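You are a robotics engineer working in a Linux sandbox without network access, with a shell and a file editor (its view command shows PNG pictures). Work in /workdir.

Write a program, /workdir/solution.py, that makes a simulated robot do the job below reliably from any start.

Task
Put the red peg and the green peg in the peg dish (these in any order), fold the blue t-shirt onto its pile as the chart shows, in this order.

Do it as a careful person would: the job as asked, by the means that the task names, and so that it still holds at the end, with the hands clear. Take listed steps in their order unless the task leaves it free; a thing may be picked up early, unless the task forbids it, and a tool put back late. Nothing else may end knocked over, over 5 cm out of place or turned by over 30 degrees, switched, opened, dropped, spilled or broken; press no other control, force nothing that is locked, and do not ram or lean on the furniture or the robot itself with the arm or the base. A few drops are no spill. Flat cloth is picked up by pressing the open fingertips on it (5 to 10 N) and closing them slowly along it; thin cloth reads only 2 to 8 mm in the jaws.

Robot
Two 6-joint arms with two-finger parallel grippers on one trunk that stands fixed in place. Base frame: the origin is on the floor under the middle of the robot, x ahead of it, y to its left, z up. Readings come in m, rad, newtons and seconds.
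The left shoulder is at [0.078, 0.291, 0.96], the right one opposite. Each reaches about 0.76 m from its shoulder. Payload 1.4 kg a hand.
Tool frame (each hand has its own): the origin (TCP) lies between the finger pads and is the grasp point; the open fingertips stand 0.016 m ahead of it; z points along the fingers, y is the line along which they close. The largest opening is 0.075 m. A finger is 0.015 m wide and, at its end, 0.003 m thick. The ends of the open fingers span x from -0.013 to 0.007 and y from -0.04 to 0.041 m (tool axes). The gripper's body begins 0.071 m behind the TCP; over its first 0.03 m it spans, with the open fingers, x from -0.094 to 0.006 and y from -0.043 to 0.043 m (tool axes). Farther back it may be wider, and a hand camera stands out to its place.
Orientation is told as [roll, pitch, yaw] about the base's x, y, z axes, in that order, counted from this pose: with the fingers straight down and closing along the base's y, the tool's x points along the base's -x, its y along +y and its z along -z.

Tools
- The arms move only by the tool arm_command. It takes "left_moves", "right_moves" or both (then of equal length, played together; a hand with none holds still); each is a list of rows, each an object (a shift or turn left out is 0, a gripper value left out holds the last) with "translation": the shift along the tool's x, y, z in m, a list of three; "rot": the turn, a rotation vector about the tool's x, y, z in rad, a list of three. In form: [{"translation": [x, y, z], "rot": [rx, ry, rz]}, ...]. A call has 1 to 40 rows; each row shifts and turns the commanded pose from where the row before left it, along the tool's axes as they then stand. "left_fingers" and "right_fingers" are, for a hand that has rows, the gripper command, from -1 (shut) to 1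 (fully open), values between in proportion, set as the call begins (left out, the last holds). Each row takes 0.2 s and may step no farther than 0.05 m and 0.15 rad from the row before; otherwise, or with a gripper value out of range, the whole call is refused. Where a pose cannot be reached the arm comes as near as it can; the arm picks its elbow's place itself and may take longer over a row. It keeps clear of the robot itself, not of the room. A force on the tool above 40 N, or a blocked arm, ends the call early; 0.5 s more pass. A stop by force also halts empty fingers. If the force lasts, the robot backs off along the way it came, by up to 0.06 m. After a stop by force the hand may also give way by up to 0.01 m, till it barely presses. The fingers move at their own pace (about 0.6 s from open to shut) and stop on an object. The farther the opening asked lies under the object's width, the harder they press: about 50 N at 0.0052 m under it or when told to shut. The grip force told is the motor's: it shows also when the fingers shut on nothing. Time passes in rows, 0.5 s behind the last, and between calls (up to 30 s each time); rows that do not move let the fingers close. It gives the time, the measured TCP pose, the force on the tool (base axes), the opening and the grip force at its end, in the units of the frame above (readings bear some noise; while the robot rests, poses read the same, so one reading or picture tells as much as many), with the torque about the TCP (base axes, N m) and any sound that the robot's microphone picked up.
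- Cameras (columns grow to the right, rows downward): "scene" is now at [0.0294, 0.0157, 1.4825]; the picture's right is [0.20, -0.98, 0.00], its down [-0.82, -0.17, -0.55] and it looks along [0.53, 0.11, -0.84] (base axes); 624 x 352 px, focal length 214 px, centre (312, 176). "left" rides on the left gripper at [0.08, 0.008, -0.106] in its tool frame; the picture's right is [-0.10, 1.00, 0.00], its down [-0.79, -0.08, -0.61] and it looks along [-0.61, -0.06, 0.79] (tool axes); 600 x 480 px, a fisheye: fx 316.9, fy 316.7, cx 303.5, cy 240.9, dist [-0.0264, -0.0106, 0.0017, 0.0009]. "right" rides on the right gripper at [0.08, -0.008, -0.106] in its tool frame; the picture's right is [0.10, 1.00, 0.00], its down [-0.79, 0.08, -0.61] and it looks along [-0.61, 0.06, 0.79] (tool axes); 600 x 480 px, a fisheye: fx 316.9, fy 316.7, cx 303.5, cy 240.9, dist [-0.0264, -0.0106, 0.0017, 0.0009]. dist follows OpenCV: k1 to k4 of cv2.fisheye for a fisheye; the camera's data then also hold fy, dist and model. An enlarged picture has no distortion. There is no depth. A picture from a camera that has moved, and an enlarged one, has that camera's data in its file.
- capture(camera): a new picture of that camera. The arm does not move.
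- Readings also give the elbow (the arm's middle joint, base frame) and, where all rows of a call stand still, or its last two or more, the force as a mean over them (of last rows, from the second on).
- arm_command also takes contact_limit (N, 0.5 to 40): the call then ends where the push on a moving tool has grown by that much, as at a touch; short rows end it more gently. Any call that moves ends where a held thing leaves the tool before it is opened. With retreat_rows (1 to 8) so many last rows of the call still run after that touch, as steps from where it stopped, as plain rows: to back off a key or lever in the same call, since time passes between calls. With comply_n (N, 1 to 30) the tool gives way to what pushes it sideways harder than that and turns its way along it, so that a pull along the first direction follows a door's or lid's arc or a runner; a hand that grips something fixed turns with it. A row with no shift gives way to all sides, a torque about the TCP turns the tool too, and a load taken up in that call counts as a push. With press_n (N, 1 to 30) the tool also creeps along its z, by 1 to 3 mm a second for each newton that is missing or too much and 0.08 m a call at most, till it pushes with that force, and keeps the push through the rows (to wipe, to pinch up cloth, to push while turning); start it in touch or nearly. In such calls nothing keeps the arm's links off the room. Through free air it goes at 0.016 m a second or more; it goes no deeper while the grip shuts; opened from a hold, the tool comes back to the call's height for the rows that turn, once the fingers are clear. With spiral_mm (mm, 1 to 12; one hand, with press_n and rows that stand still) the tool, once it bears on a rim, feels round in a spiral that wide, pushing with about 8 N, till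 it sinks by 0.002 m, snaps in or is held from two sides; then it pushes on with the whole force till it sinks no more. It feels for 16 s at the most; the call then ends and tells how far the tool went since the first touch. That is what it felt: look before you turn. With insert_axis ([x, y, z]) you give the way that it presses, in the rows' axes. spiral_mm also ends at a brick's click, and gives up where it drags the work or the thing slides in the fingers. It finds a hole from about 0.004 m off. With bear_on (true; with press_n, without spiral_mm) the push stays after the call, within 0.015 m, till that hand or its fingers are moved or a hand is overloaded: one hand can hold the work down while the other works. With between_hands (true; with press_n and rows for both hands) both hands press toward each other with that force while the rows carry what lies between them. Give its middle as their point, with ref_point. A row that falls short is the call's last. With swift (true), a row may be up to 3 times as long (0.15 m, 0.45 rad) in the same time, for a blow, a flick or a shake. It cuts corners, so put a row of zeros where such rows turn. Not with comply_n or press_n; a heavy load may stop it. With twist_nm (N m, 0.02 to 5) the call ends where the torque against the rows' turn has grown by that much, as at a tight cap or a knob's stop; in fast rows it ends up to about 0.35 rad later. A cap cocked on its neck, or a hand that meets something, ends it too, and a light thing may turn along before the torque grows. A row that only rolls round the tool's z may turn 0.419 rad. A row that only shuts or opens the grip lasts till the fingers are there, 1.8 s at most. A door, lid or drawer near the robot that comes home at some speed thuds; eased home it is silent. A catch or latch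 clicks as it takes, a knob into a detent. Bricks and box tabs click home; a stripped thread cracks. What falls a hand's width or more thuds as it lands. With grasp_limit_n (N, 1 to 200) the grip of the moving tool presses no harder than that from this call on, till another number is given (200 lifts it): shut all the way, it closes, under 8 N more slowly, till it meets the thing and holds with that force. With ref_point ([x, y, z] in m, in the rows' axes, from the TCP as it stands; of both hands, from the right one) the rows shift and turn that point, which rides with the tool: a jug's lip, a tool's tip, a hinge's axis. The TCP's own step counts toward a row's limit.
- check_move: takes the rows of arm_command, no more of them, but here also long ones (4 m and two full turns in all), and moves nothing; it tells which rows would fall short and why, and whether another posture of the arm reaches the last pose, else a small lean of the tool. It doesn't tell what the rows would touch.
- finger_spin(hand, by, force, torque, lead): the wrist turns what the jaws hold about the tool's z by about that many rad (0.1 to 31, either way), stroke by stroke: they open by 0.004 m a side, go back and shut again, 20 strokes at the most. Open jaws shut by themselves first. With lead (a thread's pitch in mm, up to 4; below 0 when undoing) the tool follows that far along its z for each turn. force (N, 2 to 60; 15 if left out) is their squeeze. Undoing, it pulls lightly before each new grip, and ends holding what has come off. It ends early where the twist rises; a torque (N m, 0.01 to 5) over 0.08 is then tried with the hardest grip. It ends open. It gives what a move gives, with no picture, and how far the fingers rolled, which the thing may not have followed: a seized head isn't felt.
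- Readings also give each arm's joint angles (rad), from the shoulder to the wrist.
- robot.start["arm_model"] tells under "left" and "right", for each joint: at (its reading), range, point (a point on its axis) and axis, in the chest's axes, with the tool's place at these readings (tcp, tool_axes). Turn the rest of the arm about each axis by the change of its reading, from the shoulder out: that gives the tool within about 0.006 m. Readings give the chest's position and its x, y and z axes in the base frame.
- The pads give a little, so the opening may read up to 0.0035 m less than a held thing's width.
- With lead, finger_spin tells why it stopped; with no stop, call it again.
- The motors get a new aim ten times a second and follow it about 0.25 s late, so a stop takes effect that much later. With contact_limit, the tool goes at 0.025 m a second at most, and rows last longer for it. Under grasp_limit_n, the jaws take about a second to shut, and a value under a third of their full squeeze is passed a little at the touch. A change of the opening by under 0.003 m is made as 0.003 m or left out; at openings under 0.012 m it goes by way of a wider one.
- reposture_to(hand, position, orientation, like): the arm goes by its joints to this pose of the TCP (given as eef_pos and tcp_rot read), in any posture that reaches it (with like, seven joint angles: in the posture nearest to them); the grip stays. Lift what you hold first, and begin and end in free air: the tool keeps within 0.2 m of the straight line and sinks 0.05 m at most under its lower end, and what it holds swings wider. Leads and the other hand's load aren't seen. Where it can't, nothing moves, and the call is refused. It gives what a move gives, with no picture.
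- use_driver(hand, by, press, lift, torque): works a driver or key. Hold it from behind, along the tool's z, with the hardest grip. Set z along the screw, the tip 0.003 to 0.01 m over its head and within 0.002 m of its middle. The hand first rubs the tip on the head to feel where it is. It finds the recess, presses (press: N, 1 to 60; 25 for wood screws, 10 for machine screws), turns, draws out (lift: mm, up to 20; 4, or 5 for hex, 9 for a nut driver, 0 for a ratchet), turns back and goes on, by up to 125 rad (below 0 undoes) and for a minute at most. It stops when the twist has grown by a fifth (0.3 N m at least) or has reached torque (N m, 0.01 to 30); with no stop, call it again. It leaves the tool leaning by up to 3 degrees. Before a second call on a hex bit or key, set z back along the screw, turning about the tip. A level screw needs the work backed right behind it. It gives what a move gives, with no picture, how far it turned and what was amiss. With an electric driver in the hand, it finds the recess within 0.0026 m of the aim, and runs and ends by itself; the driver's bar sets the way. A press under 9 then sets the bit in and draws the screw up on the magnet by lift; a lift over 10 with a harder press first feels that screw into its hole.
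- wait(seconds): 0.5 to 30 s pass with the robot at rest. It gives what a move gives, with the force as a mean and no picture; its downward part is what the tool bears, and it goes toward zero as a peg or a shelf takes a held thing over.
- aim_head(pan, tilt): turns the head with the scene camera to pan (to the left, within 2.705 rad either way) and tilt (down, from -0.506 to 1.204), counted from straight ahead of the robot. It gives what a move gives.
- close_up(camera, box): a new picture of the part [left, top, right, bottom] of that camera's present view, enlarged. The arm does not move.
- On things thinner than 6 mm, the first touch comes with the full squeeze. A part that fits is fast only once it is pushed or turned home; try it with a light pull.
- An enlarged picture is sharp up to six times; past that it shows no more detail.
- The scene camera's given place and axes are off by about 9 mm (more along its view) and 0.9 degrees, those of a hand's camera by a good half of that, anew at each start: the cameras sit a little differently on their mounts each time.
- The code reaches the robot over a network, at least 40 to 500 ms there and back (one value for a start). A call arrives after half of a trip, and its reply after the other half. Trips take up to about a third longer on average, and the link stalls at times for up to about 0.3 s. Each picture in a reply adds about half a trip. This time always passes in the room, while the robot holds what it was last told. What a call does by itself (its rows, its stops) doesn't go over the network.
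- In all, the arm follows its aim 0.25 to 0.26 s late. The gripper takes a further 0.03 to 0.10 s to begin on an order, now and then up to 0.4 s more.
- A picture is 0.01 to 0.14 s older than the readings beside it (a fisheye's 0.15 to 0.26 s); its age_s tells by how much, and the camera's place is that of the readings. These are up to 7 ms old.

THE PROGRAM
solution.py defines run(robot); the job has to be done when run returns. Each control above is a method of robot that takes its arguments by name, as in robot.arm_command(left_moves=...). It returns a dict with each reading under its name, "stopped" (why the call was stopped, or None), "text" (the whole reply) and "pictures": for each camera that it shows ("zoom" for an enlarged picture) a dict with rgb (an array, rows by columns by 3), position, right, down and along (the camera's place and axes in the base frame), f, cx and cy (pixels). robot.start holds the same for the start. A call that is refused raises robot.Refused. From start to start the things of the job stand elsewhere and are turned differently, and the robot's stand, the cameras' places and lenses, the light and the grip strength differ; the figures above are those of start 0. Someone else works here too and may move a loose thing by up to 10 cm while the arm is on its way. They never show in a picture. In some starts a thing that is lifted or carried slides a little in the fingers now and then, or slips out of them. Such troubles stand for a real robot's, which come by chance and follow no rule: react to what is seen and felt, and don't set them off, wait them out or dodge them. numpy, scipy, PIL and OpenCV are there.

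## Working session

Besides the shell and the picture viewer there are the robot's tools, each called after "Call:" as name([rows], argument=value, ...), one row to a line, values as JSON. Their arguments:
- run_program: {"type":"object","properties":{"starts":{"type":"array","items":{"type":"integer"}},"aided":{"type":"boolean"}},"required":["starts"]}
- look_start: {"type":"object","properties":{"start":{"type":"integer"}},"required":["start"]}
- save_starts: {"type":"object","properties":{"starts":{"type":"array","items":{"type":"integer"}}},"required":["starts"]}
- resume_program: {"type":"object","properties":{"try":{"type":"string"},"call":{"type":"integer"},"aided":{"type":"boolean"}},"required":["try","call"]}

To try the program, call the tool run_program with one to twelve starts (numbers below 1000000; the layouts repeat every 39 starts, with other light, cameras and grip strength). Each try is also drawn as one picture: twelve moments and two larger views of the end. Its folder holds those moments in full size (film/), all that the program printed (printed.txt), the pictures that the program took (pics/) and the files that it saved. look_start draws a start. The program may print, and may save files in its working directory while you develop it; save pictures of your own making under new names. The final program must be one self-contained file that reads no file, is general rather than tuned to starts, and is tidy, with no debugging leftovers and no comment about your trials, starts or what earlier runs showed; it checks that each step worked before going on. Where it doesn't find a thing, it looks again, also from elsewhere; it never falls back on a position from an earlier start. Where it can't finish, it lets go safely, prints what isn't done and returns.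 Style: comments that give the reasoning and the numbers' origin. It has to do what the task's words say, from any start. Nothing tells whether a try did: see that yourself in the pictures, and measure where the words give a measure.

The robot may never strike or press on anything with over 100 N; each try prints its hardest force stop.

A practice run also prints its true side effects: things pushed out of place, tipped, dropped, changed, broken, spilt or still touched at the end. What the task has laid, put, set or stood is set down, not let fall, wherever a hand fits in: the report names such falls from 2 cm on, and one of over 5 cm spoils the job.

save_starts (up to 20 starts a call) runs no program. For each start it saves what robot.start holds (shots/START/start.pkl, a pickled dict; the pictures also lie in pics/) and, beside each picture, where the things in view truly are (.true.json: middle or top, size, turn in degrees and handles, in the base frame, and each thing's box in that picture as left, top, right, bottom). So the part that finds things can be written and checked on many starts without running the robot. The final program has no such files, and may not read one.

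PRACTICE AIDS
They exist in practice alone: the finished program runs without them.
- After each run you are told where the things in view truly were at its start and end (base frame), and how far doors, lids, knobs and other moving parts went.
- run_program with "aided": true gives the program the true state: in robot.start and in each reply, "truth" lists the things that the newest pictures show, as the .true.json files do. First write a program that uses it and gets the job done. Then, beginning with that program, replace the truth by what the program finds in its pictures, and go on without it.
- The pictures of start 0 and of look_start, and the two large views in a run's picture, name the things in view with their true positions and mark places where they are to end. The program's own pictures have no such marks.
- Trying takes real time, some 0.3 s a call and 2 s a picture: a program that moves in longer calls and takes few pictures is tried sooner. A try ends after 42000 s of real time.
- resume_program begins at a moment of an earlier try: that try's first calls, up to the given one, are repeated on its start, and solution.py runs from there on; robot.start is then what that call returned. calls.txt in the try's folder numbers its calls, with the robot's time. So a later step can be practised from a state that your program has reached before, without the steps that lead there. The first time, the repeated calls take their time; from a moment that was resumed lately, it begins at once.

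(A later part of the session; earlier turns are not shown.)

```bash
cd /workdir; cat p/e_arms.py p/f_pegs.py
```

```text
# ---------------------------------------------------------------- the robot
# Each joint trails its command by LAG_BIAS +- LAG_FRICTION (rad), by the way it last turned.
LAG_BIAS = np.array([0.0, 0.003, -0.005, 0.004, -0.001, 0.0])
LAG_FRICTION = np.array([0.004, 0.012, 0.011, 0.008, 0.006, 0.006])
PARK = np.array([inverse(hand, np.array([0.162, 0.473 * SIDE[hand], 1.024]),
                         tool_axes(1.05 * SIDE[hand], 0.2)) for hand in BOTH])


class Body:
    """Arms and cameras: plays joint paths as rows, and takes pictures."""

    def __init__(self, robot):
        self.robot, self.reading, self.room = robot, robot.start, Room()
        self.aim = self.joints()              # what the arms were last told
        self.refusal = ''                     # the reply to the last rows, if the robot cut them short
        self.mounts = ([], [])                # measured errors of the hand cameras' places
        self.offsets = ([np.zeros(2)], [np.zeros(2)])   # where a hand found things, less where the head did
        self.pinched = [DOWN, DOWN]           # tool axes in which the held cloth lies untwisted
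        for hand in BOTH:
            self._correct_mount(hand, View(robot.start['pictures'][HANDS[hand]]))

    def pose(self, hand):
        axes = Rotation.from_euler('xyz', self.reading[HANDS[hand] + '_tcp_rot']).as_matrix() @ DOWN
        return self.reading[HANDS[hand] + '_eef_pos'] + TIP * axes[:, 2], axes

    def joints(self):
        return np.array([inverse(hand, *self.pose(hand)) for hand in BOTH])

    def tip(self, hand):
        return self.pose(hand)[0]

    def offset(self, hand):
        """Where this hand finds things, less where the head sees them."""
        return np.median(self.offsets[hand][-5:], 0)

    def opening(self, hand):
        return self.reading[HANDS[hand] + '_gripper_width']

    def force(self, hand):
        return np.array(self.reading[HANDS[hand] + '_contact_force'])

    def _send(self, path, hands, opening, **options):
        call = {}
        for hand in hands:
            tip, axes, _ = forward(hand, np.vstack([self.aim[hand], path[:, hand]]))
            back = np.swapaxes(axes[:-1], 1, 2)
            shifts = (back @ np.diff(tip - TIP * axes[..., 2], axis=0)[..., None])[..., 0]
            turns = Rotation.from_matrix(back @ axes[1:]).as_rotvec()
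            call[HANDS[hand] + '_moves'] = [{'translation': shift, 'rot': turn} for shift, turn
                                            in zip(shifts.tolist(), turns.tolist())]
            if opening is not None:
                call[HANDS[hand] + '_fingers'] = float(2 * opening / FULL_OPENING - 1)
        self.reading = self.robot.arm_command(**call, **options)
        # After a stop the robot counts on from where the arms are.
        self.refusal = self.reading['text'] if 'hand out of reach' in self.reading['text'] else ''
        done = not (self.reading['stopped'] or self.refusal)
        self.aim[hands] = (path[-1] if done else self.joints())[hands]
        for hand in hands if self.refusal else []:
            self._settle(hand)
        return done

    def _settle(self, hand):
        """Make the present pose the commanded one, which is unknown after rows that fell short."""
        self.aim[hand], name = self.joints()[hand], HANDS[hand]
        with contextlib.suppress(self.robot.Refused):
            self.reading = self.robot.reposture_to(hand=name, position=self.reading[name + '_eef_pos'],
                                                   orientation=self.reading[name + '_tcp_rot'])

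    def play(self, path, hands, speed=0.24, opening=None, **options):
        """Follow a joint path from where the arms are, at one speed or one for each of its legs.

        False if a stop ended it.
        """
        hands, path = list(hands), np.array(path)
        path[1:] += LAG_BIAS + LAG_FRICTION * np.tanh(np.diff(path, axis=0) / 0.008)
        path[0] = self.aim
        knots = np.arange(len(path))
        fine = np.linspace(0, knots[-1], 8 * knots[-1] + 1)

        def along(where):
            return np.apply_along_axis(lambda q: np.interp(where, knots, q), 0, path)

        tip, axes, _ = forward(np.array(hands), along(fine)[:, hands])
        # A row lasts 0.2 s, and may shift 0.05 m and turn 0.15 rad, or three times that if swift.
        swift = np.max(speed) > 0.245
        shift = length(np.diff(tip - TIP * axes[..., 2], axis=0))
        shift /= 0.2 * np.repeat(speed * np.ones(knots[-1]), 8)[:, None]
        turn = length(np.diff(axes, axis=0).reshape(len(fine) - 1, -1, 9)) / np.sqrt(2)
        rows = np.r_[0, np.cumsum(np.maximum(shift, turn / (0.3 if swift else 0.14)).max(1) + 1e-6)]
        path = along(np.interp(np.linspace(0, rows[-1], int(rows[-1]) + 2)[1:], rows, fine))
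        if swift:
            options['swift'] = True
        return all(self._send(path[k:k + 40], hands, opening, **options)
                   for k in range(0, len(path), 40))

    def fingers(self, hands, opening, **options):
        """Open or shut the jaws. Rows that creep by a hair take less time than one that stands still."""
        self._send(self.aim + 0.0004 * np.array([1, -1, 0])[:, None, None], list(hands), opening, **options)

    def grasp(self, hand, force):
        """Shut the jaws with a limited force. They are slow at that, so wait till they rest."""
        for _ in range(4):
            before = self.opening(hand)
            self._send(self.aim[None], [hand], 0.0, grasp_limit_n=force)
            if abs(self.opening(hand) - before) < 0.002:
                break

    def lead(self, tracks, twist=0.1, turns=None, **options):
        """Lead the tips through {hand: points}; twist tells how firmly they keep their axes."""
        path, fault = plan_carry(self.room, self.joints(), tracks, turns, twist)
        note('lead fault', fault)  #dev
        while not self.play(path, tracks, **options) and self.refusal and self._keep_wider():
            passed = np.argmin(sum(length(track - self.tip(hand)) for hand, track in tracks.items()))
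            rest = {hand: track[min(passed + 1, len(track) - 1):] for hand, track in tracks.items()}
            path, options = plan_carry(self.room, self.joints(), rest)[0], {'speed': 0.15}
        self.room.wider[:] = 0

    def _keep_wider(self):
        """After a stop, keep farther from the other arm if that was in the way, else from the room."""
        self.room.wider[int('other arm' in self.refusal)] += 1.5 * MARGIN
        return self.room.wider.sum() < 4 * MARGIN

    def press(self, targets, force, opening=None):
        """Bring the tips down to {hand: point} and push on what is there with about that force.

        The soft arm is commanded past the point; where the surface proves to be lower than
        reckoned, the force falls short and the push is renewed from where the hand has got to.
        """
        tracks = {hand: point + np.outer([0.025, 0.012, 0], UP) for hand, point in targets.items()}
        path, fault = plan_carry(self.room, self.joints(), tracks, twist=0.1)
        note('press fault', fault)  #dev
        hands, speed = list(targets), [0.2, 0.1, 0.04, 0.05]        # a faster touch is a knock
        for _ in range(3):
            pushed = [pressing(hand, path[-1, hand], force) for hand in BOTH]
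            self.play([*path, pushed], hands, speed, opening)
            hands = [hand for hand in hands if not 0.75 * force < self.force(hand)[2] < force + 6]
            if not hands:
                break
            path, speed = self.joints()[None], 0.05

    def transit(self, goals, speed=0.45, **options):
        """Go to joint goals {hand: q} through free air; after a stop, by a wider way."""
        while True:
            path, fault = plan_transit(self.room, self.joints(), goals)
            note('transit fault', fault)  #dev
            done = fault < 2 * MARGIN and self.play(path, goals, speed, **options)
            if done or not self._keep_wider():
                break
        self.room.wider[:] = 0
        if not done:
            raise Blocked('there is no free way for the arms')

    def parked(self, hand):
        return np.abs(self.aim[hand] - PARK[hand]).max() < 0.1

    def park(self, hands=BOTH):
        """Take the hands out of the scene camera's view."""
        if away := {hand: PARK[hand] for hand in hands if not self.parked(hand)}:
            self.transit(away)

    def scene(self, region=None):
        """A picture from the head, enlarged to some points on the table if they are given."""
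        if region is None:
            self.wide = View(self.robot.capture(camera='scene')['pictures']['scene'])
            return self.wide
        pixels, size = self.wide.pixels(at_height(region, TABLE)), self.wide.rgb.shape[1::-1]
        box = np.clip([pixels.min(0), pixels.max(0)], 0, size).astype(int)
        return View(self.robot.close_up(camera='scene', box=box.ravel().tolist())['pictures']['zoom'])

    def hand_view(self, hand):
        """A picture from a hand, in which places compare well with that hand's readings."""
        picture = self.robot.capture(camera=HANDS[hand])['pictures'][HANDS[hand]]
        return self._correct_mount(hand, View(picture))

    def _correct_mount(self, hand, view):
        """Shift the camera so that it sees the two fingertips where they are."""
        tip, axes = self.pose(hand)
        dark = (view.light < np.log(75)) & ~view.blue
        labels = cv2.connectedComponents(cv2.medianBlur(dark.astype(np.uint8), 5))[1]
        column, row = view.pixels(tip - 0.096 * axes[:, 2]).astype(int)
        gripper = dark & (labels == np.bincount(labels[row - 30:row, column - 40:column + 40].ravel(),
                                                dark[row - 30:row, column - 40:column + 40].ravel()).argmax())
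        view.hidden = cv2.dilate((gripper | (view.light < np.log(16))).astype(np.uint8), np.ones((9, 9))) > 0
        half = self.opening(hand) / 2 + 0.0015
        tips = tip + np.array([[0.005, -half, 0], [0.005, half, 0]]) @ axes.T
        expected, seen = view.pixels(tips), []
        for column, row in expected.astype(int):
            rows, columns = np.nonzero(gripper[row - 45:row + 40, column - 35:column + 35])
            if len(rows) and 0 < rows.min() and np.count_nonzero(rows < rows.min() + 8) < 90:
                seen.append([column - 35 + columns[rows < rows.min() + 3].mean(), row - 45 + rows.min()])
        if half > 0.018 and len(seen) == 2 and length(np.diff(seen - expected, axis=0)[0]) < 16:
            rays = view.rays(seen)
            off_ray = np.eye(3) - rays[:, :, None] * rays[:, None, :]
            self.mounts[hand].append(axes.T @ np.linalg.solve(
                off_ray.sum(0) + 0.02 * np.eye(3), np.einsum('kij,kj', off_ray, tips - view.position)))
            note('mount', hand, self.mounts[hand][-1] * 1000)  #dev
        if self.mounts[hand]:
            view.position += axes @ np.median(self.mounts[hand], 0)
        return view


# ---------------------------------------------------------------- the table and the pegs
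PEG_HEIGHT, DISH_FLOOR, DISH_RIM, PILE_TOP = 0.016, TABLE + 0.004, TABLE + 0.03, TABLE + 0.042
# Tilt, lean and further cost of the grips: the second reaches farther, the last two get under the trunk's edge.
PEG_GRIPS = ((0.5, 0.0, 0.0), (0.75, 0.0, 3.0), (0.4, 0.45, 3.0), (0.4, 0.7, 4.0))


class Table:
    """Where things are, as the head camera last saw them with the arms parked."""

    def __init__(self, body):
        self.body = body
        body.park()
        body.robot.aim_head(pan=0.0, tilt=1.0)
        self.depth = self.chart = self.pile = None
        self.survey()

    def survey(self):
        self.body.park()
        view = self.view = self.body.scene()
        cloths, self.dish = find_cloths(view), find_dish(view)
        if not cloths or self.dish is None:
            raise Trouble('the shirt or the dish is not in sight')
        room, things = self.body.room, np.any(cloths + [self.dish], 0)
        if self.depth is None:
            self.depth = find_front(view, things)
            self.chart = find_chart(view, things, self.depth)
            room.put('chart', self.chart, TABLE + 0.27)
        self.shirt = cloths[0]
        self.pile = hull(cloths[-1]) if len(cloths) > 1 else np.zeros(MAP_SHAPE, bool)
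        room.put('pile', self.pile, PILE_TOP)
        room.put('dish', self.dish & ~grown(self.dish, -0.006), DISH_RIM)

    def free_ground(self):
        """Map of the distance to the nearest thing or edge."""
        return np.minimum(distance_to(self.shirt | self.pile | self.dish | self.chart), self.depth)


def find_peg(view, colour, allowed):
    """Middle and direction of the peg of that colour within a map region, or None."""
    mask, vivid, light = view.on_level(TABLE + PEG_HEIGHT / 2, getattr(view, colour), view.vivid, view.light)
    found = parts(grown(grown(mask & allowed, 0.006), -0.006), 0.0003)
    for part in sorted(found, key=lambda part: -np.percentile(vivid[part], 90)):
        middle, size, _ = rectangle(part)
        on_table = np.percentile(light[grown(part, 0.03) & ~part], 75) > np.log(120)
        if size[0] < 0.045 and size[1] < 0.14 and on_table:
            return middle, bearing(np.linalg.eigh(np.cov(MAP_POINTS[part].T))[1][:, 1])
    return None


def search_peg(body, colour, allowed):
    """Look for a peg with each hand's camera, from the side: they see under the trunk and behind things."""
    for hand, ahead in itertools.product(BOTH, (0.3, 0.45)):
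        tip = np.array([ahead, 0.2 * SIDE[hand], TABLE + 0.17])
        with contextlib.suppress(Blocked):
            body.park([1 - hand])
            body.transit({hand: inverse(hand, tip, tool_axes(-1.5 * SIDE[hand], 0.2))})
            if peg := find_peg(body.hand_view(hand), colour, allowed):
                return peg
    return None


def peg_route(room, peg, goals, max_tilt, lean):
    """The least cost, and for it the hand and its grips on a peg and at one of some goals (point, direction, slack).

    Both grips have nearly the same tilt, so that the peg comes down level.
    """
    best = (np.inf, None)
    for hand in BOTH:
        cost, q = grips(room, hand, at_height(peg[0], TABLE), peg[1] + np.pi / 2, 0.25, max_tilt, lean=lean)
        for point, direction, slack in goals if len(q) else []:
            cost_to, q_to = grips(room, hand, point, direction + np.pi / 2, slack, max_tilt)
            tilt, tilt_to = (forward(hand, a)[1][:, 2, 0] for a in (q, q_to))
            total = cost[:, None] + cost_to + np.where(np.abs(tilt[:, None] - tilt_to) < 0.14, 0, np.inf)
            if total.size and total.min() < best[0]:
                i, j = np.unravel_index(np.argmin(total), total.shape)
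                best = (total.min(), (hand, q[i], q_to[j]))
    return best


def peg_goals(table, colour):
    """Places for a peg in the dish, and free spots on the way there for a change of hands."""
    middle, _, turn = rectangle(table.dish)
    other = find_peg(table.view, 'green' if colour == 'red' else 'red', grown(table.dish, -0.01))
    # The pegs lie side by side, 0.022 m to either side of the dish's middle.
    ways = turn + np.pi / 2 * np.arange(4)
    if other is not None:
        ways = [min(other[1] + np.pi * np.arange(2),
                    key=lambda way: across(heading(way)) @ (other[0] - middle))]
    free = MAP_POINTS[(table.free_ground() > 0.06) & (MAP_POINTS[..., 0] > 0.24)][::41]
    spots = free[np.argsort(length(free - [0.3, 0.05]))[:40:4]]
    return ([(at_height(middle + 0.022 * across(heading(way)), DISH_FLOOR), way, 0.5) for way in ways],
            [(at_height(spot, TABLE), 0.0, np.pi / 2) for spot in spots])


def has_peg(body, hand):
    return 0.008 < body.opening(hand) < 0.024


def set_peg_down(body, hand, place):
    body.press({hand: place}, 4.0)
    body.fingers([hand], 0.032, grasp_limit_n=200)
    body.lead({hand: [place + 0.06 * UP]})


def carry_peg(body, table, colour, peg, detour):
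    """One try to bring a peg into the dish, or at the cost of a detour to where the other hand reaches it."""
    in_dish, on_the_way = peg_goals(table, colour)
    # Look from close by, since the peg may have been moved and the head camera is 0.02 m off.
    for _ in range(3):
        spots = [goal for goal in on_the_way if length(goal[0][:2] - peg[0]) > 0.15]
        best = (np.inf,)
        for (tilt, lean, more), direct in itertools.product(PEG_GRIPS, (True, False)):
            if (more := more + detour * (not direct)) < best[0]:
                cost, route = peg_route(body.room, peg, in_dish if direct else spots, tilt, lean)
                best = min(best, (cost + more, route, lean, direct), key=lambda choice: choice[0])
        if best[0] == np.inf:
            raise Trouble(f'the {colour} peg is out of reach')
        _, (hand, grip, goal), lean, direct = best
        above = np.array([0.075 * lean, 0.0, 0.06])             # out from under the trunk
        body.park([1 - hand])
        body.transit({hand: shifted(hand, grip, above)}, opening=FULL_OPENING)
        planned, peg = peg, find_peg(body.hand_view(hand), colour, length(MAP_POINTS - peg[0]) < 0.15)
        note('peg', colour, planned, 'hand', hand, 'dish', bool(direct), 'seen', peg)  #dev
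        if peg is None:
            return
        if length(peg[0] - planned[0]) < 0.025 and abs(wrap(peg[1] - planned[1], np.pi)) < 0.2:
            break
    low = forward(hand, grip)[0] + at_height(peg[0] - planned[0], 0.0)
    with body.room.touching('pile', 'dish'):        # the grip was planned clear of them, as the head sees all three
        body.press({hand: low}, 5.0, opening=0.042)
    body.grasp(hand, 25)
    body.lead({hand: [low + above]}, opening=None if has_peg(body, hand) else 0.042)
    if has_peg(body, hand):
        body.transit({hand: shifted(hand, goal, 0.06 * UP)}, speed=0.24)
    if not has_peg(body, hand):
        return
    low = forward(hand, goal)[0]
    if direct:
        dish = find_dish(body.hand_view(hand))
        note('dish', rectangle(table.dish)[0], dish is not None and rectangle(dish))  #dev
        if dish is not None and rectangle(dish)[1][0] > 0.1:
            low[:2] += rectangle(dish)[0] - rectangle(table.dish)[0]
            body.room.put('dish', dish & ~grown(dish, -0.006), DISH_RIM)
    set_peg_down(body, hand, low)


def put_pegs(body, table):
    tried = set()
    for _ in range(10):
        reach = (table.depth > 0) & (length(MAP_POINTS) < 0.9) & ~table.chart & ~table.pile
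        pegs = {colour: find_peg(table.view, colour, reach) or search_peg(body, colour, reach) for colour in ('red', 'green')}
        loose = [colour for colour, peg in pegs.items()
                 if peg is None or sample(distance_to(table.dish), peg[0]) > -0.008]
        if not loose:
            return body.park()
        found = [colour for colour in loose if pegs[colour]]
        if not found:
            raise Trouble(f'the {loose[0]} peg is not in sight')
        with contextlib.suppress(Blocked):
            # A change of hands is better than a grip at full stretch, but one change is enough.
            carry_peg(body, table, found[0], pegs[found[0]], 100 if found[0] in tried else 2.5)
        tried.add(found[0])
        for hand in BOTH:
            if has_peg(body, hand):
                free = MAP_POINTS[(table.free_ground() > 0.06) & (MAP_POINTS[..., 0] > 0.28)]
                set_peg_down(body, hand, at_height(free[np.argmin(length(free - body.tip(hand)[:2]))], TABLE))
        table.survey()
    raise Trouble('the pegs are not in the dish')
```

```bash
cd /workdir; cat p/f_push.py p/g_cloth.py
```

```text
# ---------------------------------------------------------------- sliding the pile and the dish
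# Both may stand where the shirt has to be spread, and the pile where only one hand reaches it.
# They are slid as far as need be, and back again in the end.
PILE_SIZE, DISH_SIZE = np.array([0.212, 0.176]), np.array([0.13, 0.12])
PUSH_GAP = 0.035        # the fingers come down this far from a side, which covers the head camera's error
CORNERS = np.array([[1, 1], [-1, 1], [-1, -1], [1, -1], [1, 1]]) / 2
# All pushes that are considered: the way, the side, the slant off its normal (with more, the
# fingers slide along the side), and the turn on the way.
WAYS, SIDES, SLANTS, TURNS = (a.ravel() for a in np.meshgrid(
    np.geomspace(0.008, 0.22, 13), np.arange(4) * np.pi / 2, np.linspace(-0.25, 0.25, 5),
    np.linspace(-3, 3, 5), indexing='ij'))
TURNS = TURNS * WAYS


def placed(points, middle, angle):
    """Points (ahead, to the left) of a thing, for one or many poses of it."""
    ahead = heading(np.asarray(angle))[..., None, :]
    return middle[..., None, :] + points[:, :1] * ahead + points[:, 1:] * across(ahead)


def drawing_path(body, start, goal, top):
    """The best hand, and its joints on the way, for drawing a flat thing from one middle and angle to another."""
    shares, best = np.linspace(0, 1, 7), (np.inf, None)
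    turns = shares * wrap(goal[1] - start[1])
    tracks = placed(np.array([[0, 0], [-0.03, 0], [-0.06, 0], [0.04, 0]]),
                    start[0] + np.outer(shares, goal[0] - start[0]), start[1] + turns)
    for hand, k in itertools.product(BOTH, range(tracks.shape[1])):
        track = at_height(tracks[:, k] + body.offset(hand), top)
        costs, poses = grips(body.room, hand, track[0], start[1] + np.pi / 2, np.pi / 2, 0.5, turns[-1])
        axes = forward(hand, poses)[1]
        path = inverse(hand, track[:, None], np.array([turned(axes, turn) for turn in turns]))
        costs += (0.15 * k + 10 * beyond(np.maximum(JOINT_MIN - path, path - JOINT_MAX)).max((0, 2))
                  + 100 * beyond(MARGIN - body.room.clearance(forward(hand, path)[2])).max((0, 2)))
        if costs.size and costs.min() < best[0]:
            best = (costs.min(), (hand, path[:, np.argmin(costs)]))
    if best[1] is None:
        raise Blocked('a thing that has to be slid is out of reach')
    note('drag hand', best[1][0], 'cost', best[0])  #dev
    return best[1]


def draw(body, start, goal, top, force):
    """Lay the open fingers on a flat thing and draw it over the table. Returns where its middle has got to."""
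    hand, path = drawing_path(body, start, goal, top)
    tips = forward(hand, path)[0]
    body.transit({hand: shifted(hand, path[0], 0.06 * UP)}, opening=FULL_OPENING)
    body.press({hand: tips[0]}, force)
    # The soft arm trails a dragging command by some 0.001 m for each newton, so that reaches farther.
    error, lead = body.tip(hand) - tips[0], at_height(0.001 * force * unit((tips[-1] - tips[0])[:2]), 0.0)
    rows = np.tile(body.joints(), (len(path), 1, 1))
    rows[1:, hand] = [pressing(hand, shifted(hand, q, error + lead), force) for q in path[1:]]
    body.play(rows, [hand], 0.1)
    note('drag short', tips[-1] + error - body.tip(hand))  #dev
    middle = goal[0] + (body.tip(hand) - error - tips[-1])[:2]
    body.lead({hand: [body.tip(hand) + 0.06 * UP]})
    body.park()
    return middle


class Box:
    """The pile or the dish: where it stands, where it was found, and how it is slid."""

    def __init__(self, body, name, colour_map, size, top, middle, angle):
        self.body, self.name, self.colour_map, self.size, self.top = body, name, colour_map, size, top
        self.middle, self.angle = middle, angle
        self.border = along_border(CORNERS * size, 0.012)
        self.shortfall = {}                 # by how much pushes fell short, for each hand and side
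        self.beside = np.zeros(MAP_SHAPE, bool)     # map of what has its colour but is no part of it
        self.locate()
        self.home = (self.middle, self.angle)

    def locate(self):
        """Look for the box round where it should be.

        The head sees the near sides low and the far sides high, so the outline is taken at
        two thirds of the height. A shirt on top makes that up to 0.01 m wider all round.
        """
        view = self.body.scene(self.middle + 0.27 * heading(np.arange(8) * np.pi / 4))
        seen = self.colour_map(view, (TABLE + 2 * self.top) / 3) & ~self.beside
        fits = [fit_shape(grown(seen, -rim), self.border, self.middle, self.angle, 0.12, 0.5) for rim in (0, 0.01)]
        misfit, self.middle, self.angle = min(fits, key=lambda fit: fit[0])
        note(self.name, self.middle, np.degrees(self.angle), 'misfit', misfit)  #dev
        if misfit > 0.016:
            raise Trouble(f'the {self.name} is not in sight')
        corners = placed(CORNERS * self.size, self.middle, self.angle)
        self.map = polygon(corners)
        self.cover = hull(self.map | polygon(view.cast(view.pixels(at_height(corners, self.top)), TABLE)))
        self.body.room.put(self.name, self.map, self.top)

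    def from_home(self, middle, angle):
        return length(middle - self.home[0]) + self.size[0] / 2 * np.abs(wrap(angle - self.home[1]))

    def best_pose(self, cost):
        """Of the poses within 0.35 m and 0.4 rad of the present one, that of the least cost."""
        x, y, turn = (a.ravel() for a in np.meshgrid(*[np.linspace(-0.35, 0.35, 71)] * 2, np.linspace(-0.4, 0.4, 9)))
        middles, angles = self.middle + np.stack([x, y], -1), self.angle + turn
        best = np.argmin(cost(middles, angles))
        return middles[best], angles[best]

    def drag(self, cost):
        """Draw the box to the pose of the least cost. At 13 N the folded shirts hold better on each other than on the table."""
        for _ in range(3):
            middle, angle = self.best_pose(cost)
            note('drag goal', middle, np.degrees(angle), 'cost', cost(self.middle, self.angle), '->', cost(middle, angle))  #dev
            if cost(self.middle, self.angle) < cost(middle, angle) + 0.018:
                return
            with self.body.room.touching(self.name):
                self.middle, self.angle = draw(self.body, (self.middle, self.angle), (middle, angle), self.top, 13.0), angle
            self.locate()

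    def _contacts(self):
        """Where each push meets its side, and whether that is possible.

        Friction under a sliding box acts at its corners, so a force whose line passes the middle
        at d bends its way by d / (half diagonal)^2 for each metre. Two fingertips carry the
        force anywhere between them.
        """
        inward, across_side = heading(self.angle + SIDES), np.abs(np.sin(SIDES)) > 0.5
        deep, wide = self.size[1 * across_side] / 2, self.size[1 * ~across_side] / 2
        wanted = -((deep ** 2 + wide ** 2) * TURNS / WAYS + deep * np.sin(SLANTS)) / np.cos(SLANTS)
        aside = np.clip(wanted, 0.055 - wide, wide - 0.055)
        possible = (np.abs(wanted - aside) < 0.03) & ((SLANTS == 0) | (self.name == 'pile'))     # the dish is too smooth for a slant
        return aside[:, None] * across(inward) - deep[:, None] * inward, possible

    def _pose(self, k, contact):
        """The best hand, joints and opening with which push k begins, or None.

        The flat side of the fingers faces the box, or their slanting side if they lean well
        back. Where they lean sideways for reach they are brought together, so that the upper
        fingertip stays below the top of the lowest shirt; so they steer it for 0.1 m at the most.
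        """
        inward = heading(self.angle + SIDES[k])
        lead, lean = (a.ravel() for a in np.meshgrid([-0.05, -0.2, 0.55], np.linspace(-0.7, 0.7, 15)))
        axes = tool_axes(bearing(inward) + np.pi * (lead < 0), lead)
        axes = Rotation.from_rotvec(np.outer(lean, at_height(inward, 0.0))).as_matrix() @ axes
        opening = np.minimum(FULL_OPENING, 0.01 / (np.abs(np.sin(lean)) + 1e-6))
        heights = TABLE + opening / 2 * np.abs(np.sin(lean))
        tips = np.stack([self.middle + contact - PUSH_GAP * inward, self._track(k, contact)[-1]])
        q = inverse(BOTH[:, None, None], at_height(tips, 0.0)[:, None] + np.outer(heights, UP),
                    np.stack([axes, turned(axes, TURNS[k])]))
        spare = np.minimum(q - JOINT_MIN, JOINT_MAX - q).min((1, 3))
        cost = 2 * lean ** 2 + (lead + 0.2) ** 2 + 2 * np.maximum(0.2 - spare, 0)
        for hand, way in sorted(zip(*np.nonzero((spare > 0.02) & ((opening > 0.06) | (WAYS[k] < 0.1)))), key=cost.__getitem__)[:6]:
            if self.body.room.clearance(forward(hand, q[hand, :, way])[2]).min() > MARGIN / 2:
                return hand, q[hand, 0, way], opening[way]
        return None

    def _track(self, k, contact):
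        shares = np.linspace(0, 1, 5)
        ahead = heading(self.angle + SIDES[k] + SLANTS[k] + shares * TURNS[k] / 2)
        return (self.middle + shares[:, None] * WAYS[k] * ahead
                + length(contact) * heading(bearing(contact) + shares * TURNS[k]))

    def _plan(self, cost, room_left):
        """The first of the two pushes that lower the cost most, or None if none is worth making."""
        contacts, possible = self._contacts()
        _, short, spots = np.unique(np.round(contacts / 0.03), True, True, axis=0)
        possible &= np.array([self._pose(k, contacts[k]) is not None for k in short])[spots.ravel()]
        pushes = np.flatnonzero(possible)
        effort = 0.008 + WAYS[pushes] * (0.02 + 0.2 * SLANTS[pushes] ** 2) + 0.01 * np.abs(TURNS[pushes])

        def after(middle, angle):
            return (middle + WAYS[pushes, None] * heading(angle + (SIDES + SLANTS + TURNS / 2)[pushes]),
                    angle + TURNS[pushes])

        middles, angles = after(self.middle, self.angle)
        once = cost(middles, angles)
        twice = np.min(cost(*after(middles[:, None], angles[:, None])) + effort, -1, initial=np.inf)
        total = effort + np.minimum(once, 0.92 * twice + 0.08 * once) + 3 * np.maximum(-room_left(middles), 0)
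        for best in np.argsort(total)[:400]:
            if total[best] > cost(self.middle, self.angle) - 0.006:
                break
            if pose := self._pose(pushes[best], contacts[pushes[best]]):
                return pushes[best], contacts[pushes[best]], *pose
        return None

    def push(self, cost, free):
        """Push the box by its sides to where the cost of its middle and angle is least.

        free maps the distance to other things and to the table's edge.
        """
        body, spare = self.body, min(sample(free, self.middle), self.size[1] / 2 + 0.01)
        for _ in range(10):
            with body.room.touching(self.name):
                plan = self._plan(cost, lambda middles: sample(free, middles) - spare)
            if not plan:
                return
            k, contact, hand, q, opening = plan
            inward, key, track = heading(self.angle + SIDES[k]), (hand, SIDES[k]), self._track(k, contact)
            goal = track[-1] - length(contact) * heading(bearing(contact) + TURNS[k])
            note('push', self.name, 'side', round(SIDES[k] / np.pi * 2), 'slant', SLANTS[k], 'way', WAYS[k], 'turn', np.degrees(TURNS[k]), 'expect', goal, 'hand', hand, 'opening', opening, 'short', self.shortfall.get(key))  #dev
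            above = (self.top - TABLE + 0.04) * UP
            body.transit({hand: shifted(hand, q, above)}, opening=opening)
            tip, axes, _ = forward(hand, q)
            turns = np.array([turned(axes, share * TURNS[k]) for share in (0, 0, 0.25, 0.5, 0.75, 1, 1, 1)])
            with body.room.touching(self.name):
                # The readings may be 0.01 m off in height, so the fingers feel for the table and pass just over it.
                body.press({hand: tip}, 4.0)
                note('push level', body.tip(hand)[2] - tip[2], body.force(hand))  #dev
                tip[2] = min(body.tip(hand)[2], tip[2] + 0.012) + 0.003
                track = tip + at_height(track - track[0] + (PUSH_GAP + self.shortfall.get(key, 0.0)) * inward, 0.0)
                back = track[-1] - at_height(0.025 * inward, 0.0)
                body.lead({hand: [tip, *track, back, back + above]}, turns={hand: turns},
                          speed=[0.06, 0.06] + [0.1] * 5 + [0.2])
            body.room.put(self.name, self.map | (length(MAP_POINTS - goal) < self.size[0] / 2), self.top)
            body.park()
            self.middle, self.angle = goal, self.angle + TURNS[k]
            self.locate()
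            self.shortfall[key] = np.clip(self.shortfall.get(key, 0.0) + (goal - self.middle) @ inward, -0.025, 0.03)


def find_pile(body, table):
    """The pile is the print with an outline of the right size round it; its angle is that of the collar."""
    view = body.scene(MAP_POINTS[grown(table.shirt | table.pile, 0.03)][::50])
    cloth, border = cloth_map(view, PILE_TOP - 0.014), along_border(CORNERS * PILE_SIZE, 0.012)
    fits = [fit_shape(cloth, border, sun, angle, 0.024, 0.4) for sun, angle in find_prints(view, PILE_TOP)]
    if not fits:
        raise Trouble('the pile is not in sight')
    return Box(body, 'pile', cloth_map, PILE_SIZE, PILE_TOP, *min(fits, key=lambda fit: fit[0])[1:])


# ---------------------------------------------------------------- handling cloth
PINCH_OPENING, PINCH_FORCE = 0.04, 6.0    # the ridge between the jaws is half the opening high
PINCH_TILT = 0.45                         # fingers that lean more slide over the cloth
PINCH_REACH = 0.565                       # from the waist, with that tilt
HOVER = 0.07                              # fingertips pass over any fold at this height
# Front and back together read 0.003 to 0.0045 m in the jaws. Well under that is only one of them, by
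# which the shirt would hang open and come down twisted; more is an edge that is tucked under.
ONE_PLY, BOTH_PLIES, TUCKED = 0.0027, 0.003, 0.0045


def within(cloth, tip, least=0.022):
    """The point nearest to a tip of the cloth at which both fingertips are on it."""
    inner = MAP_POINTS[grown(cloth, -0.014)]
    gaps = length(inner - tip)
    return inner[np.argmin(np.where(gaps > least, gaps, 1))]


def chord(cloth, point, direction):
    """The first and the last place at which a line through a point lies on the cloth."""
    line = point + np.arange(-0.5, 0.5, CELL / 2)[:, None] * direction
    line = line[sample(cloth.astype(float), line) > 0.5]
    if not len(line):
        raise Slip('the shirt does not lie as it should')
    return line[[0, -1]]


def seen_shift(body, hand, cloth, point, level):
    """How far the cloth round a point lies, in a hand's view, from where a map has it."""
    view, guess = body.hand_view(hand), body.offset(hand)
    near = CELL * np.stack(np.mgrid[-32:33, -32:33], -1)
    around = point + guess + CELL * np.stack(np.mgrid[-50:51, -50:51], -1)
    shape = sample(cloth.astype(float), point + near)
    weight = np.exp(-(length(near) / 0.045) ** 2)
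    blue = sample(cloth_map(view, level).astype(float), around)
    known = view.on_level(level, ~view.hidden, points=around)[0] & (sample(body.room.blocks['pile'][0], around - guess) > 0.02)
    misfit = sum(cv2.matchTemplate(a.astype(np.float32), b.astype(np.float32), cv2.TM_CCORR)
                 for a, b in ((known * blue, weight * (1 - shape)), (known * (1 - blue), weight * shape)))
    shifts = CELL * np.stack(np.mgrid[-18:19, -18:19], -1)
    misfit = misfit / weight.sum() + 20 * length(shifts) ** 2       # along a straight edge, stay
    note('shift', guess + shifts.reshape(-1, 2)[np.argmin(misfit)], 'misfit', misfit.min())  #dev
    return guess + shifts.reshape(-1, 2)[np.argmin(misfit)]


def reaches(body, hand, point, closing, slack):
    """Whether a hand can pinch there; a grip that tilts too much or is hemmed in costs more than 2."""
    return np.any(grips(body.room, hand, at_height(point + body.offset(hand), TABLE), closing, slack, PINCH_TILT)[0] < 2)


def hover(body, picks, level, spin):
    """Bring the open hands over their picks. Returns the joints with which they would touch them."""
    options = [(np.zeros(1), q[None]) for q in body.joints()]
    for hand, (point, closing, slack) in picks.items():
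        options[hand] = grips(body.room, hand, at_height(point + body.offset(hand), level - 0.003),
                              closing, slack, PINCH_TILT, spin)
    for wider in (0, 1.5 * MARGIN, 3 * MARGIN):
        if poses := best_pair(options, [HOVER * (hand in picks) for hand in BOTH], wider):
            with contextlib.suppress(Blocked):
                body.transit({hand: shifted(hand, poses[hand], HOVER * UP) for hand in picks}, opening=PINCH_OPENING)
                return poses
    raise Blocked('the cloth is out of reach')


def pinch(body, cloth, picks, level=TABLE + 0.003, force=PINCH_FORCE, spin=0.0, at_hem=None, trust=0.01):
    """Pinch the cloth up at {hand: (point of a map, direction of the jaws' travel, slack of that)}.

    On the way down each hand's camera tells where that hand has its point, which is added to
    its offsets. A hand that has not got both plies tries again farther in, and so does the hand
    at_hem if it has got more. Returns the points of the map that the hands have come to.
    """
    poses, places, offsets, inward = hover(body, picks, level, spin), {}, {}, {}
    for hand, (point, _, _) in picks.items():
        guess = body.offset(hand)
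        body.offsets[hand].append(seen_shift(body, hand, cloth, point, level))
        # One view of loose cloth may be up to 0.05 m off, so it only moves the pick by what is trusted.
        trusted = trust if len(body.offsets[hand]) > 4 else 0.04
        offsets[hand] = guess + np.clip(body.offsets[hand][-1] - guess, -trusted, trusted)
        tip, body.pinched[hand], _ = forward(hand, poses[hand])
        places[hand] = tip + at_height(offsets[hand] - guess, 0.0)
        inward[hand] = unit(np.sum(MAP_POINTS[cloth & (length(MAP_POINTS - point) < 0.06)] - point, 0))
        note('hover', hand, point, 'closing', np.degrees(bearing(body.pinched[hand][:, 1])), 'tilt', np.arccos(-body.pinched[hand][2, 2]))  #dev
    for again in range(3):
        if again:
            body.fingers(places, PINCH_OPENING)
            body.lead({hand: [body.tip(hand) + 0.02 * UP] for hand in places})
        body.press(places, force)
        body.fingers(places, 0.0)
        peek(body, places); note('reads' if not again else 'REPINCH', body.opening(LEFT), body.opening(RIGHT))  #dev
        places = {hand: place + at_height(0.016 * inward[hand], 0.0) for hand, place in places.items()
                  if body.opening(hand) < BOTH_PLIES or hand == at_hem and body.opening(hand) > TUCKED}
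        if not places:
            break
    check_hold(body, picks)
    return {hand: body.tip(hand)[:2] - offsets[hand] for hand in picks}


def holds(body, hand, least=0.001):
    """Shut jaws read nothing, and one fold of the shirt 0.002 m."""
    return least < body.opening(hand) < 0.025


def check_hold(body, hands, least=0.001):
    if not all(holds(body, hand, least) for hand in hands):
        raise Slip('the cloth is not in the fingers')


def finer(knots):
    """Four even steps from each row of a table to the next."""
    steps = np.linspace(0, len(knots) - 1, 4 * len(knots) - 3)[1:]
    return np.stack([np.interp(steps, np.arange(len(knots)), column) for column in knots.T], -1)


def carry(body, stops, speed=0.35, wrists=None):
    """Lead the held cloth through {hand: points}; the hands tilt as their reach requires.

    Two hands swing round their middle. They turn with the line between them, unless wrists
    tells for each hand and stop its spin about the upright and the vector by which it leans, in rad.
    """
    hands = sorted(stops)
    knots = np.stack([np.vstack([body.tip(hand), stops[hand]]) for hand in hands], 1)
    middle, half = knots.mean(1), knots[:, 0] - knots.mean(1)
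    values = np.c_[middle, length(half[:, :2]), np.unwrap(bearing(half)), half[:, 2]]
    steps = finer(values)
    half = at_height(steps[:, 3:4] * heading(steps[:, 4]), steps[:, 5])
    axes = {}
    for hand in hands:
        turns = np.c_[steps[:, 4] - values[0, 4], np.zeros((len(steps), 2))] if wrists is None else finer(np.vstack([np.zeros(3), wrists[hand]]))
        axes[hand] = np.array([leaned(turned(body.pinched[hand], turn[0]), turn[1:]) for turn in turns])
        body.pinched[hand] = turned(body.pinched[hand], turns[-1, 0])
    body.lead({hand: steps[:, :3] + sign * half for hand, sign in zip(hands, (1, -1))},
              0.012 if wrists is None else 0.04, axes, speed=speed)
    check_hold(body, hands)


def withdraw(body, hands, wipes=None):
    """Open the fingers, draw them off the ridge along their own line, and park the hands.

    Or else they wipe across the ridge by a vector, so that the rear finger lays it flat.
    """
    hands = [hand for hand in hands if not body.parked(hand)]
    if not hands:
        return
    body.fingers(hands, 0.03)
    tracks = {hand: body.tip(hand) + (np.outer([0.01, 0.03, 0.055], unit(0.3 * UP - body.pose(hand)[1][:, 2])) if wipes is None else
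                                      at_height(np.outer([0.3, 0.6, 0.9, 1, 1], wipes[hand]), [0, 0, 0, 0.01, 0.05]))
              for hand in hands}
    body.lead(tracks, 0.05, speed=0.2 if wipes is None else 0.14)
    peek(body, hands)  #dev
    body.park(hands)


def spread_of(body):
    return length(body.tip(LEFT) - body.tip(RIGHT))


def abreast(middle, way, spread):
    """Places of the two hands, some way apart, that go side by side along a way toward the robot."""
    return {hand: middle - SIDE[hand] * spread / 2 * across(way) for hand in BOTH}


def lift(body, places, height):
    """Lift the shirt clear of the table, and bring the hands to {hand: place} at a height."""
    clear = max(TABLE + 0.18, *(body.tip(hand)[2] for hand in places))
    carry(body, {hand: [at_height(body.tip(hand), clear), at_height(place, TABLE + height)]
                 for hand, place in places.items()}, speed=0.4)


def lay(body, ends, way, hung, laid, lowest=0.018, first=()):
    """Lay some length of the hanging shirt down while the hands go along a way to {hand: place}.

    The face that looks along the way goes down. The hands run ahead of the cloth at first, so
    that it leaves the table at 60 degrees and is drawn out flat. Each stop, also of those that
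    come first, is a distance from the end and a height.
    """
    stops = [*first, (laid, hung + 0.01), (laid - 0.025, hung - 0.03), (0.23 * laid, hung - 0.49 * laid), (0.0, lowest)]
    carry(body, {hand: [at_height(end - back * way, TABLE + height) for back, height in stops]
                 for hand, end in ends.items()}, speed=0.3)
```

```bash
cd /workdir; cat p/d_see.py
```

```text
# ---------------------------------------------------------------- seeing
class View:
    """One picture: its geometry, and the colour classes of its pixels."""

    def __init__(self, picture):
        self.rgb = np.asarray(picture['rgb'])
        self.position = np.array(picture['position'], float)
        self.axes = np.array([picture[k] for k in ('right', 'down', 'along')], float)
        self.focal = np.array([picture['f'], picture.get('fy', picture['f'])])
        self.centre = np.array([picture['cx'], picture['cy']])
        self.fisheye = picture['dist'] if picture.get('model') == 'fisheye' else None
        # Logarithms of colour ratios do not change with shade; the 6 calms dark pixels.
        red, green, blue = np.moveaxis(
            np.log(cv2.GaussianBlur(self.rgb.astype(np.float32), (0, 0), 0.7) + 6), -1, 0)
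        r, b = red - green, blue - green
        self.warmth, self.light = r - b, np.maximum(np.maximum(red, green), blue)
        self.vivid = np.abs(r)
        # Wood reads r = 0 to 0.2 and b = -0.1 to -0.4; each limit is about half way to a thing.
        lit = self.light > np.log(30)
        self.red = lit & (r + 0.5 * b > 0.25) & (r > 0.35)
        self.green = lit & (r < -0.12) & (b < -0.2) & (r + b < -0.5)
        self.yellow = lit & (b < -0.9) & (np.abs(r - 0.1) < 0.3)
        self.blue = lit & (b - r > 0.42) & (b > 0.08)
        # The printed sun is paler than the dish, but has blue all round it.
        within_blue = ndimage.binary_fill_holes(ndimage.binary_dilation(self.blue, iterations=2))
        self.sun = within_blue & (b < -0.55) & (np.abs(r - 0.1) < 0.3)

    def _radius(self, angle):
        if self.fisheye is None:
            return np.tan(np.minimum(angle, 1.5))
        return angle * np.polyval(np.r_[self.fisheye[::-1], 1], angle ** 2)

    def pixels(self, points):
        local = (points - self.position) @ self.axes.T
        off_axis = length(local[..., :2]) + 1e-9
        scale = self._radius(np.arctan2(off_axis, local[..., 2])) / off_axis
        return self.centre + self.focal * local[..., :2] * scale[..., None]

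    def rays(self, pixels):
        offset = (np.asarray(pixels, float) - self.centre) / self.focal
        table = np.linspace(0, 1.4, 400)
        angle = np.interp(length(offset), self._radius(table), table)
        return at_height(unit(offset) * np.sin(angle)[..., None], np.cos(angle)) @ self.axes

    def cast(self, pixels, z):
        """Where the pixels' rays meet the level z."""
        rays = self.rays(pixels)
        return (self.position + rays * (z - self.position[2]) / np.minimum(rays[..., 2:], -0.02))[..., :2]

    def on_level(self, z, *images, points=MAP_POINTS):
        """Pixel images laid out as maps, as if all they show lay at the level z."""
        where = np.clip(self.pixels(at_height(points, z)), -9, 9999).astype(np.float32)
        maps = [cv2.remap(image.astype(np.float32), where, None, cv2.INTER_LINEAR) for image in images]
        return [m > 0.5 if image.dtype == bool else m for m, image in zip(maps, images)]


def disc(radius):
    return cv2.getStructuringElement(cv2.MORPH_ELLIPSE, (2 * round(radius / CELL) + 1,) * 2)


def grown(mask, by):
    """A map region grown by some metres, or shrunk if they are below zero."""
    return (cv2.dilate if by > 0 else cv2.erode)(mask.astype(np.uint8), disc(abs(by))) > 0


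def area(mask):
    return np.count_nonzero(mask) * CELL ** 2


def parts(mask, least):
    """The connected parts of a map region that cover at least some square metres, largest first."""
    _, labels, facts, _ = cv2.connectedComponentsWithStats(mask.astype(np.uint8))
    sizes = facts[1:, cv2.CC_STAT_AREA] * CELL ** 2
    return [labels == k + 1 for k in np.argsort(-sizes) if sizes[k] >= least]


def outline(mask):
    """The outer border of a region's largest part, anticlockwise, in metres."""
    borders = cv2.findContours(mask.astype(np.uint8), cv2.RETR_EXTERNAL, cv2.CHAIN_APPROX_NONE)[0]
    return MAP_ORIGIN + CELL * max(borders, key=cv2.contourArea)[:, 0, ::-1]


def polygon(corners):
    cells = np.round(16 * (np.asarray(corners) - MAP_ORIGIN) / CELL).astype(np.int32)
    return cv2.fillPoly(np.zeros(MAP_SHAPE, np.uint8), [cells[:, ::-1]], 1, shift=4) > 0


def hull(mask):
    return polygon(cv2.convexHull(MAP_POINTS[mask].astype(np.float32))[:, 0])


def rectangle(mask):
    """Middle, size (short, long) and direction of the long side of the least box round a region."""
    middle, size, degrees = cv2.minAreaRect(MAP_POINTS[mask].astype(np.float32))
    return np.array(middle), np.sort(size), np.radians(degrees + 90 * (size[0] < size[1]))


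def box_of(mask, up):
    """Middle, direction, width and length of a boxy region that lies within 0.35 rad of a direction.

    The outermost 2 % at each side do not count, so that a small tip does not move the box.
    """
    ups = heading(bearing(up) + np.linspace(-0.35, 0.35, 71))
    axes = np.stack([across(ups), ups], 1)
    low, high = np.percentile(axes @ MAP_POINTS[mask].T, [2, 98], axis=-1)
    best = np.argmin(ndimage.uniform_filter1d(np.prod(high - low, -1), 7))
    return (low + high)[best] / 2 @ axes[best], ups[best], *(high - low)[best] / 0.96


def straight_side(mask, outward):
    """A point on the longest straight piece of a region's border that faces about outward,
    that piece's own normal, and its length."""
    border = outline(mask)
    normals = -across(unit(np.roll(border, -5, 0) - np.roll(border, 5, 0)))
    border = border[(normals @ outward > 0.85) & ((border - MAP_POINTS[mask].mean(0)) @ outward > 0)]
    if len(border) < 10:
        return MAP_POINTS[mask].mean(0), outward, 0.0
    reach = heading(bearing(outward) + np.linspace(-0.3, 0.3, 41)) @ border.T
    on_line = (np.abs(reach[:, ::3, None] - reach[:, None]) < 0.004).reshape(-1, len(border))
    points = border[on_line[np.argmax(on_line.sum(1))]]
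    normal = np.linalg.eigh(np.cov(points.T))[1][:, 0]
    normal *= np.sign(normal @ outward)
    return points.mean(0) + CELL / 2 * normal, normal, len(points) * CELL


def along_border(corners, step):
    """Points at even steps on the lines through some corners."""
    way = np.r_[0, np.cumsum(length(np.diff(corners, axis=0)))]
    return np.stack([np.interp(np.arange(0, way[-1], step), way, a) for a in np.transpose(corners)], -1)


def fit_shape(mask, shape, middle, angle, span, swing):
    """Shift and turn points, from a guessed pose, till they lie on a region's border.

    Returns their root mean square distance from it, and the pose. No point counts for more
    than 0.02 m, so that a part may be hidden or touch something else.
    """
    field = np.minimum(np.abs(distance_to(mask)), 0.02) ** 2
    for span, step, swing, turns in ((span, 0.012, swing, 21), (0.014, 0.002, swing / 8, 11)):
        steps = np.arange(-span, span + 1e-6, step)
        middles = middle + np.stack(np.meshgrid(steps, steps), -1).reshape(-1, 2)
        angles = angle + np.linspace(-swing, swing, turns)
        misfit = np.array([sample(field, middles[:, None] + shape @ [way, across(way)]).mean(1)
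                           for way in heading(angles)])
        i, j = np.unravel_index(np.argmin(misfit), misfit.shape)
        middle, angle = middles[j], angles[i]
    return np.sqrt(misfit.min()), middle, angle


def cloth_map(view, z=TABLE):
    """Map of the blue cloth, with its print: all that is less warm than wood between blue."""
    blue, warmth, light = view.on_level(z, view.blue, view.warmth, view.light)
    blue = grown(grown(blue, -0.002), 0.002)
    closed = grown(grown(blue, 0.016), -0.016)
    ring = grown(closed, 0.03) & ~closed & (light > np.log(90))
    if not ring.any():
        return blue
    pale = (warmth < np.median(warmth[ring]) - 0.2) & (light > np.log(90))
    return ndimage.binary_fill_holes(blue | closed & pale)


def find_front(view, things):
    """Map of how far each cell lies behind the table's front edge.

    The edge is the longest straight step from dim to bright that has all things behind it.
    If none shows, the table reaches under the trunk.
    """
    light = cv2.GaussianBlur(view.on_level(TABLE, view.light)[0], (0, 0), 2)
    seen = ~grown((light < np.log(85)) | things, 0.014) & (length(MAP_POINTS - [0.3, 0]) < 0.65)
    slope = np.stack(np.gradient(light), -1)
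    seen &= length(slope) > 0.008
    points, slope, held = MAP_POINTS[seen], unit(slope[seen]), MAP_POINTS[things][::20]
    best = (0.3 * 0.004 / CELL ** 2, heading(0.0), 0.1)      # an edge shows for 0.3 m at least
    for inward in heading(np.radians(np.arange(-70, 70, 0.5))):
        along = slope @ inward
        votes, steps = np.histogram(points @ inward, 200, (-0.2, 0.6),
                                    weights=np.sign(along) * (np.abs(along) > 0.95))
        votes = np.convolve(votes, [0.25, 0.5, 0.25], 'same') * (steps[1:] < np.min(held @ inward) + 0.02)
        if votes.max() > best[0]:
            best = (votes.max(), inward, steps[np.argmax(votes) + 1])
    return MAP_POINTS @ best[1] - best[2]


def find_chart(view, things, depth):
    """Map of the chart, which stands on the table and is less warm in colour than the wood."""
    warmth, light = (cv2.medianBlur(m, 5) for m in view.on_level(TABLE, view.warmth, view.light))
    ring = grown(things, 0.05) & ~grown(things, 0.025) & (depth > 0.02) & (light > np.log(90))
    pale = ((warmth < np.median(warmth[ring]) - 0.12) & (light > np.median(light[ring]) - 0.3)
            & (np.abs(depth - 0.47) < 0.27) & ~grown(things, 0.01) & (length(MAP_POINTS) < 1.0))
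    writing = np.abs(cv2.Laplacian(light, cv2.CV_32F))
    found = parts(grown(grown(pale, 0.008), -0.028), 0.004)
    if not found:
        return np.zeros(MAP_SHAPE, bool)
    return hull(grown(max(found, key=lambda part: writing[part].sum()), 0.022))


def find_cloths(view):
    """Maps of the broad blue things within reach, from left to right."""
    blue = cloth_map(view) & (length(MAP_POINTS - [0.1, 0]) < 0.85)
    cores = parts(grown(blue, -0.024), 0.0005)
    found = [grown(core, 0.04) & blue for core in cores if length(MAP_POINTS[core].mean(0)) < 0.85]
    return sorted(found, key=lambda part: -MAP_POINTS[part][:, 1].mean())


def find_prints(view, z):
    """The suns of face-up shirts: where each is, and the direction from the waves under it to it."""
    yellow, blue, light = view.on_level(z, view.sun, view.blue, view.light)
    white = ~blue & ~yellow & (light > np.log(110)) & grown(cloth_map(view, z), -0.006)
    prints = []
    for part in parts(grown(yellow, -0.004), 0.0002):
        sun = MAP_POINTS[part].mean(0)
        waves = MAP_POINTS[white & (np.abs(length(MAP_POINTS - sun) - 0.07) < 0.022)]
        if len(waves) > 30:
            prints.append((sun, bearing(sun - waves.mean(0))))
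    return prints


def dish_map(view, z):
    """Map of the yellow dish as if it lay at the level z; empty if it does not show."""
    yellow = grown(grown(view.on_level(z, view.yellow)[0], 0.006), -0.006)
    found = parts(yellow & (length(MAP_POINTS) < 1.0), 0.006)
    return hull(found[0]) if found else np.zeros(MAP_SHAPE, bool)


def find_dish(view):
    """Map of the yellow dish at the height of its rim, or None."""
    dish = dish_map(view, TABLE + 0.025)
    return dish if dish.any() else None
```

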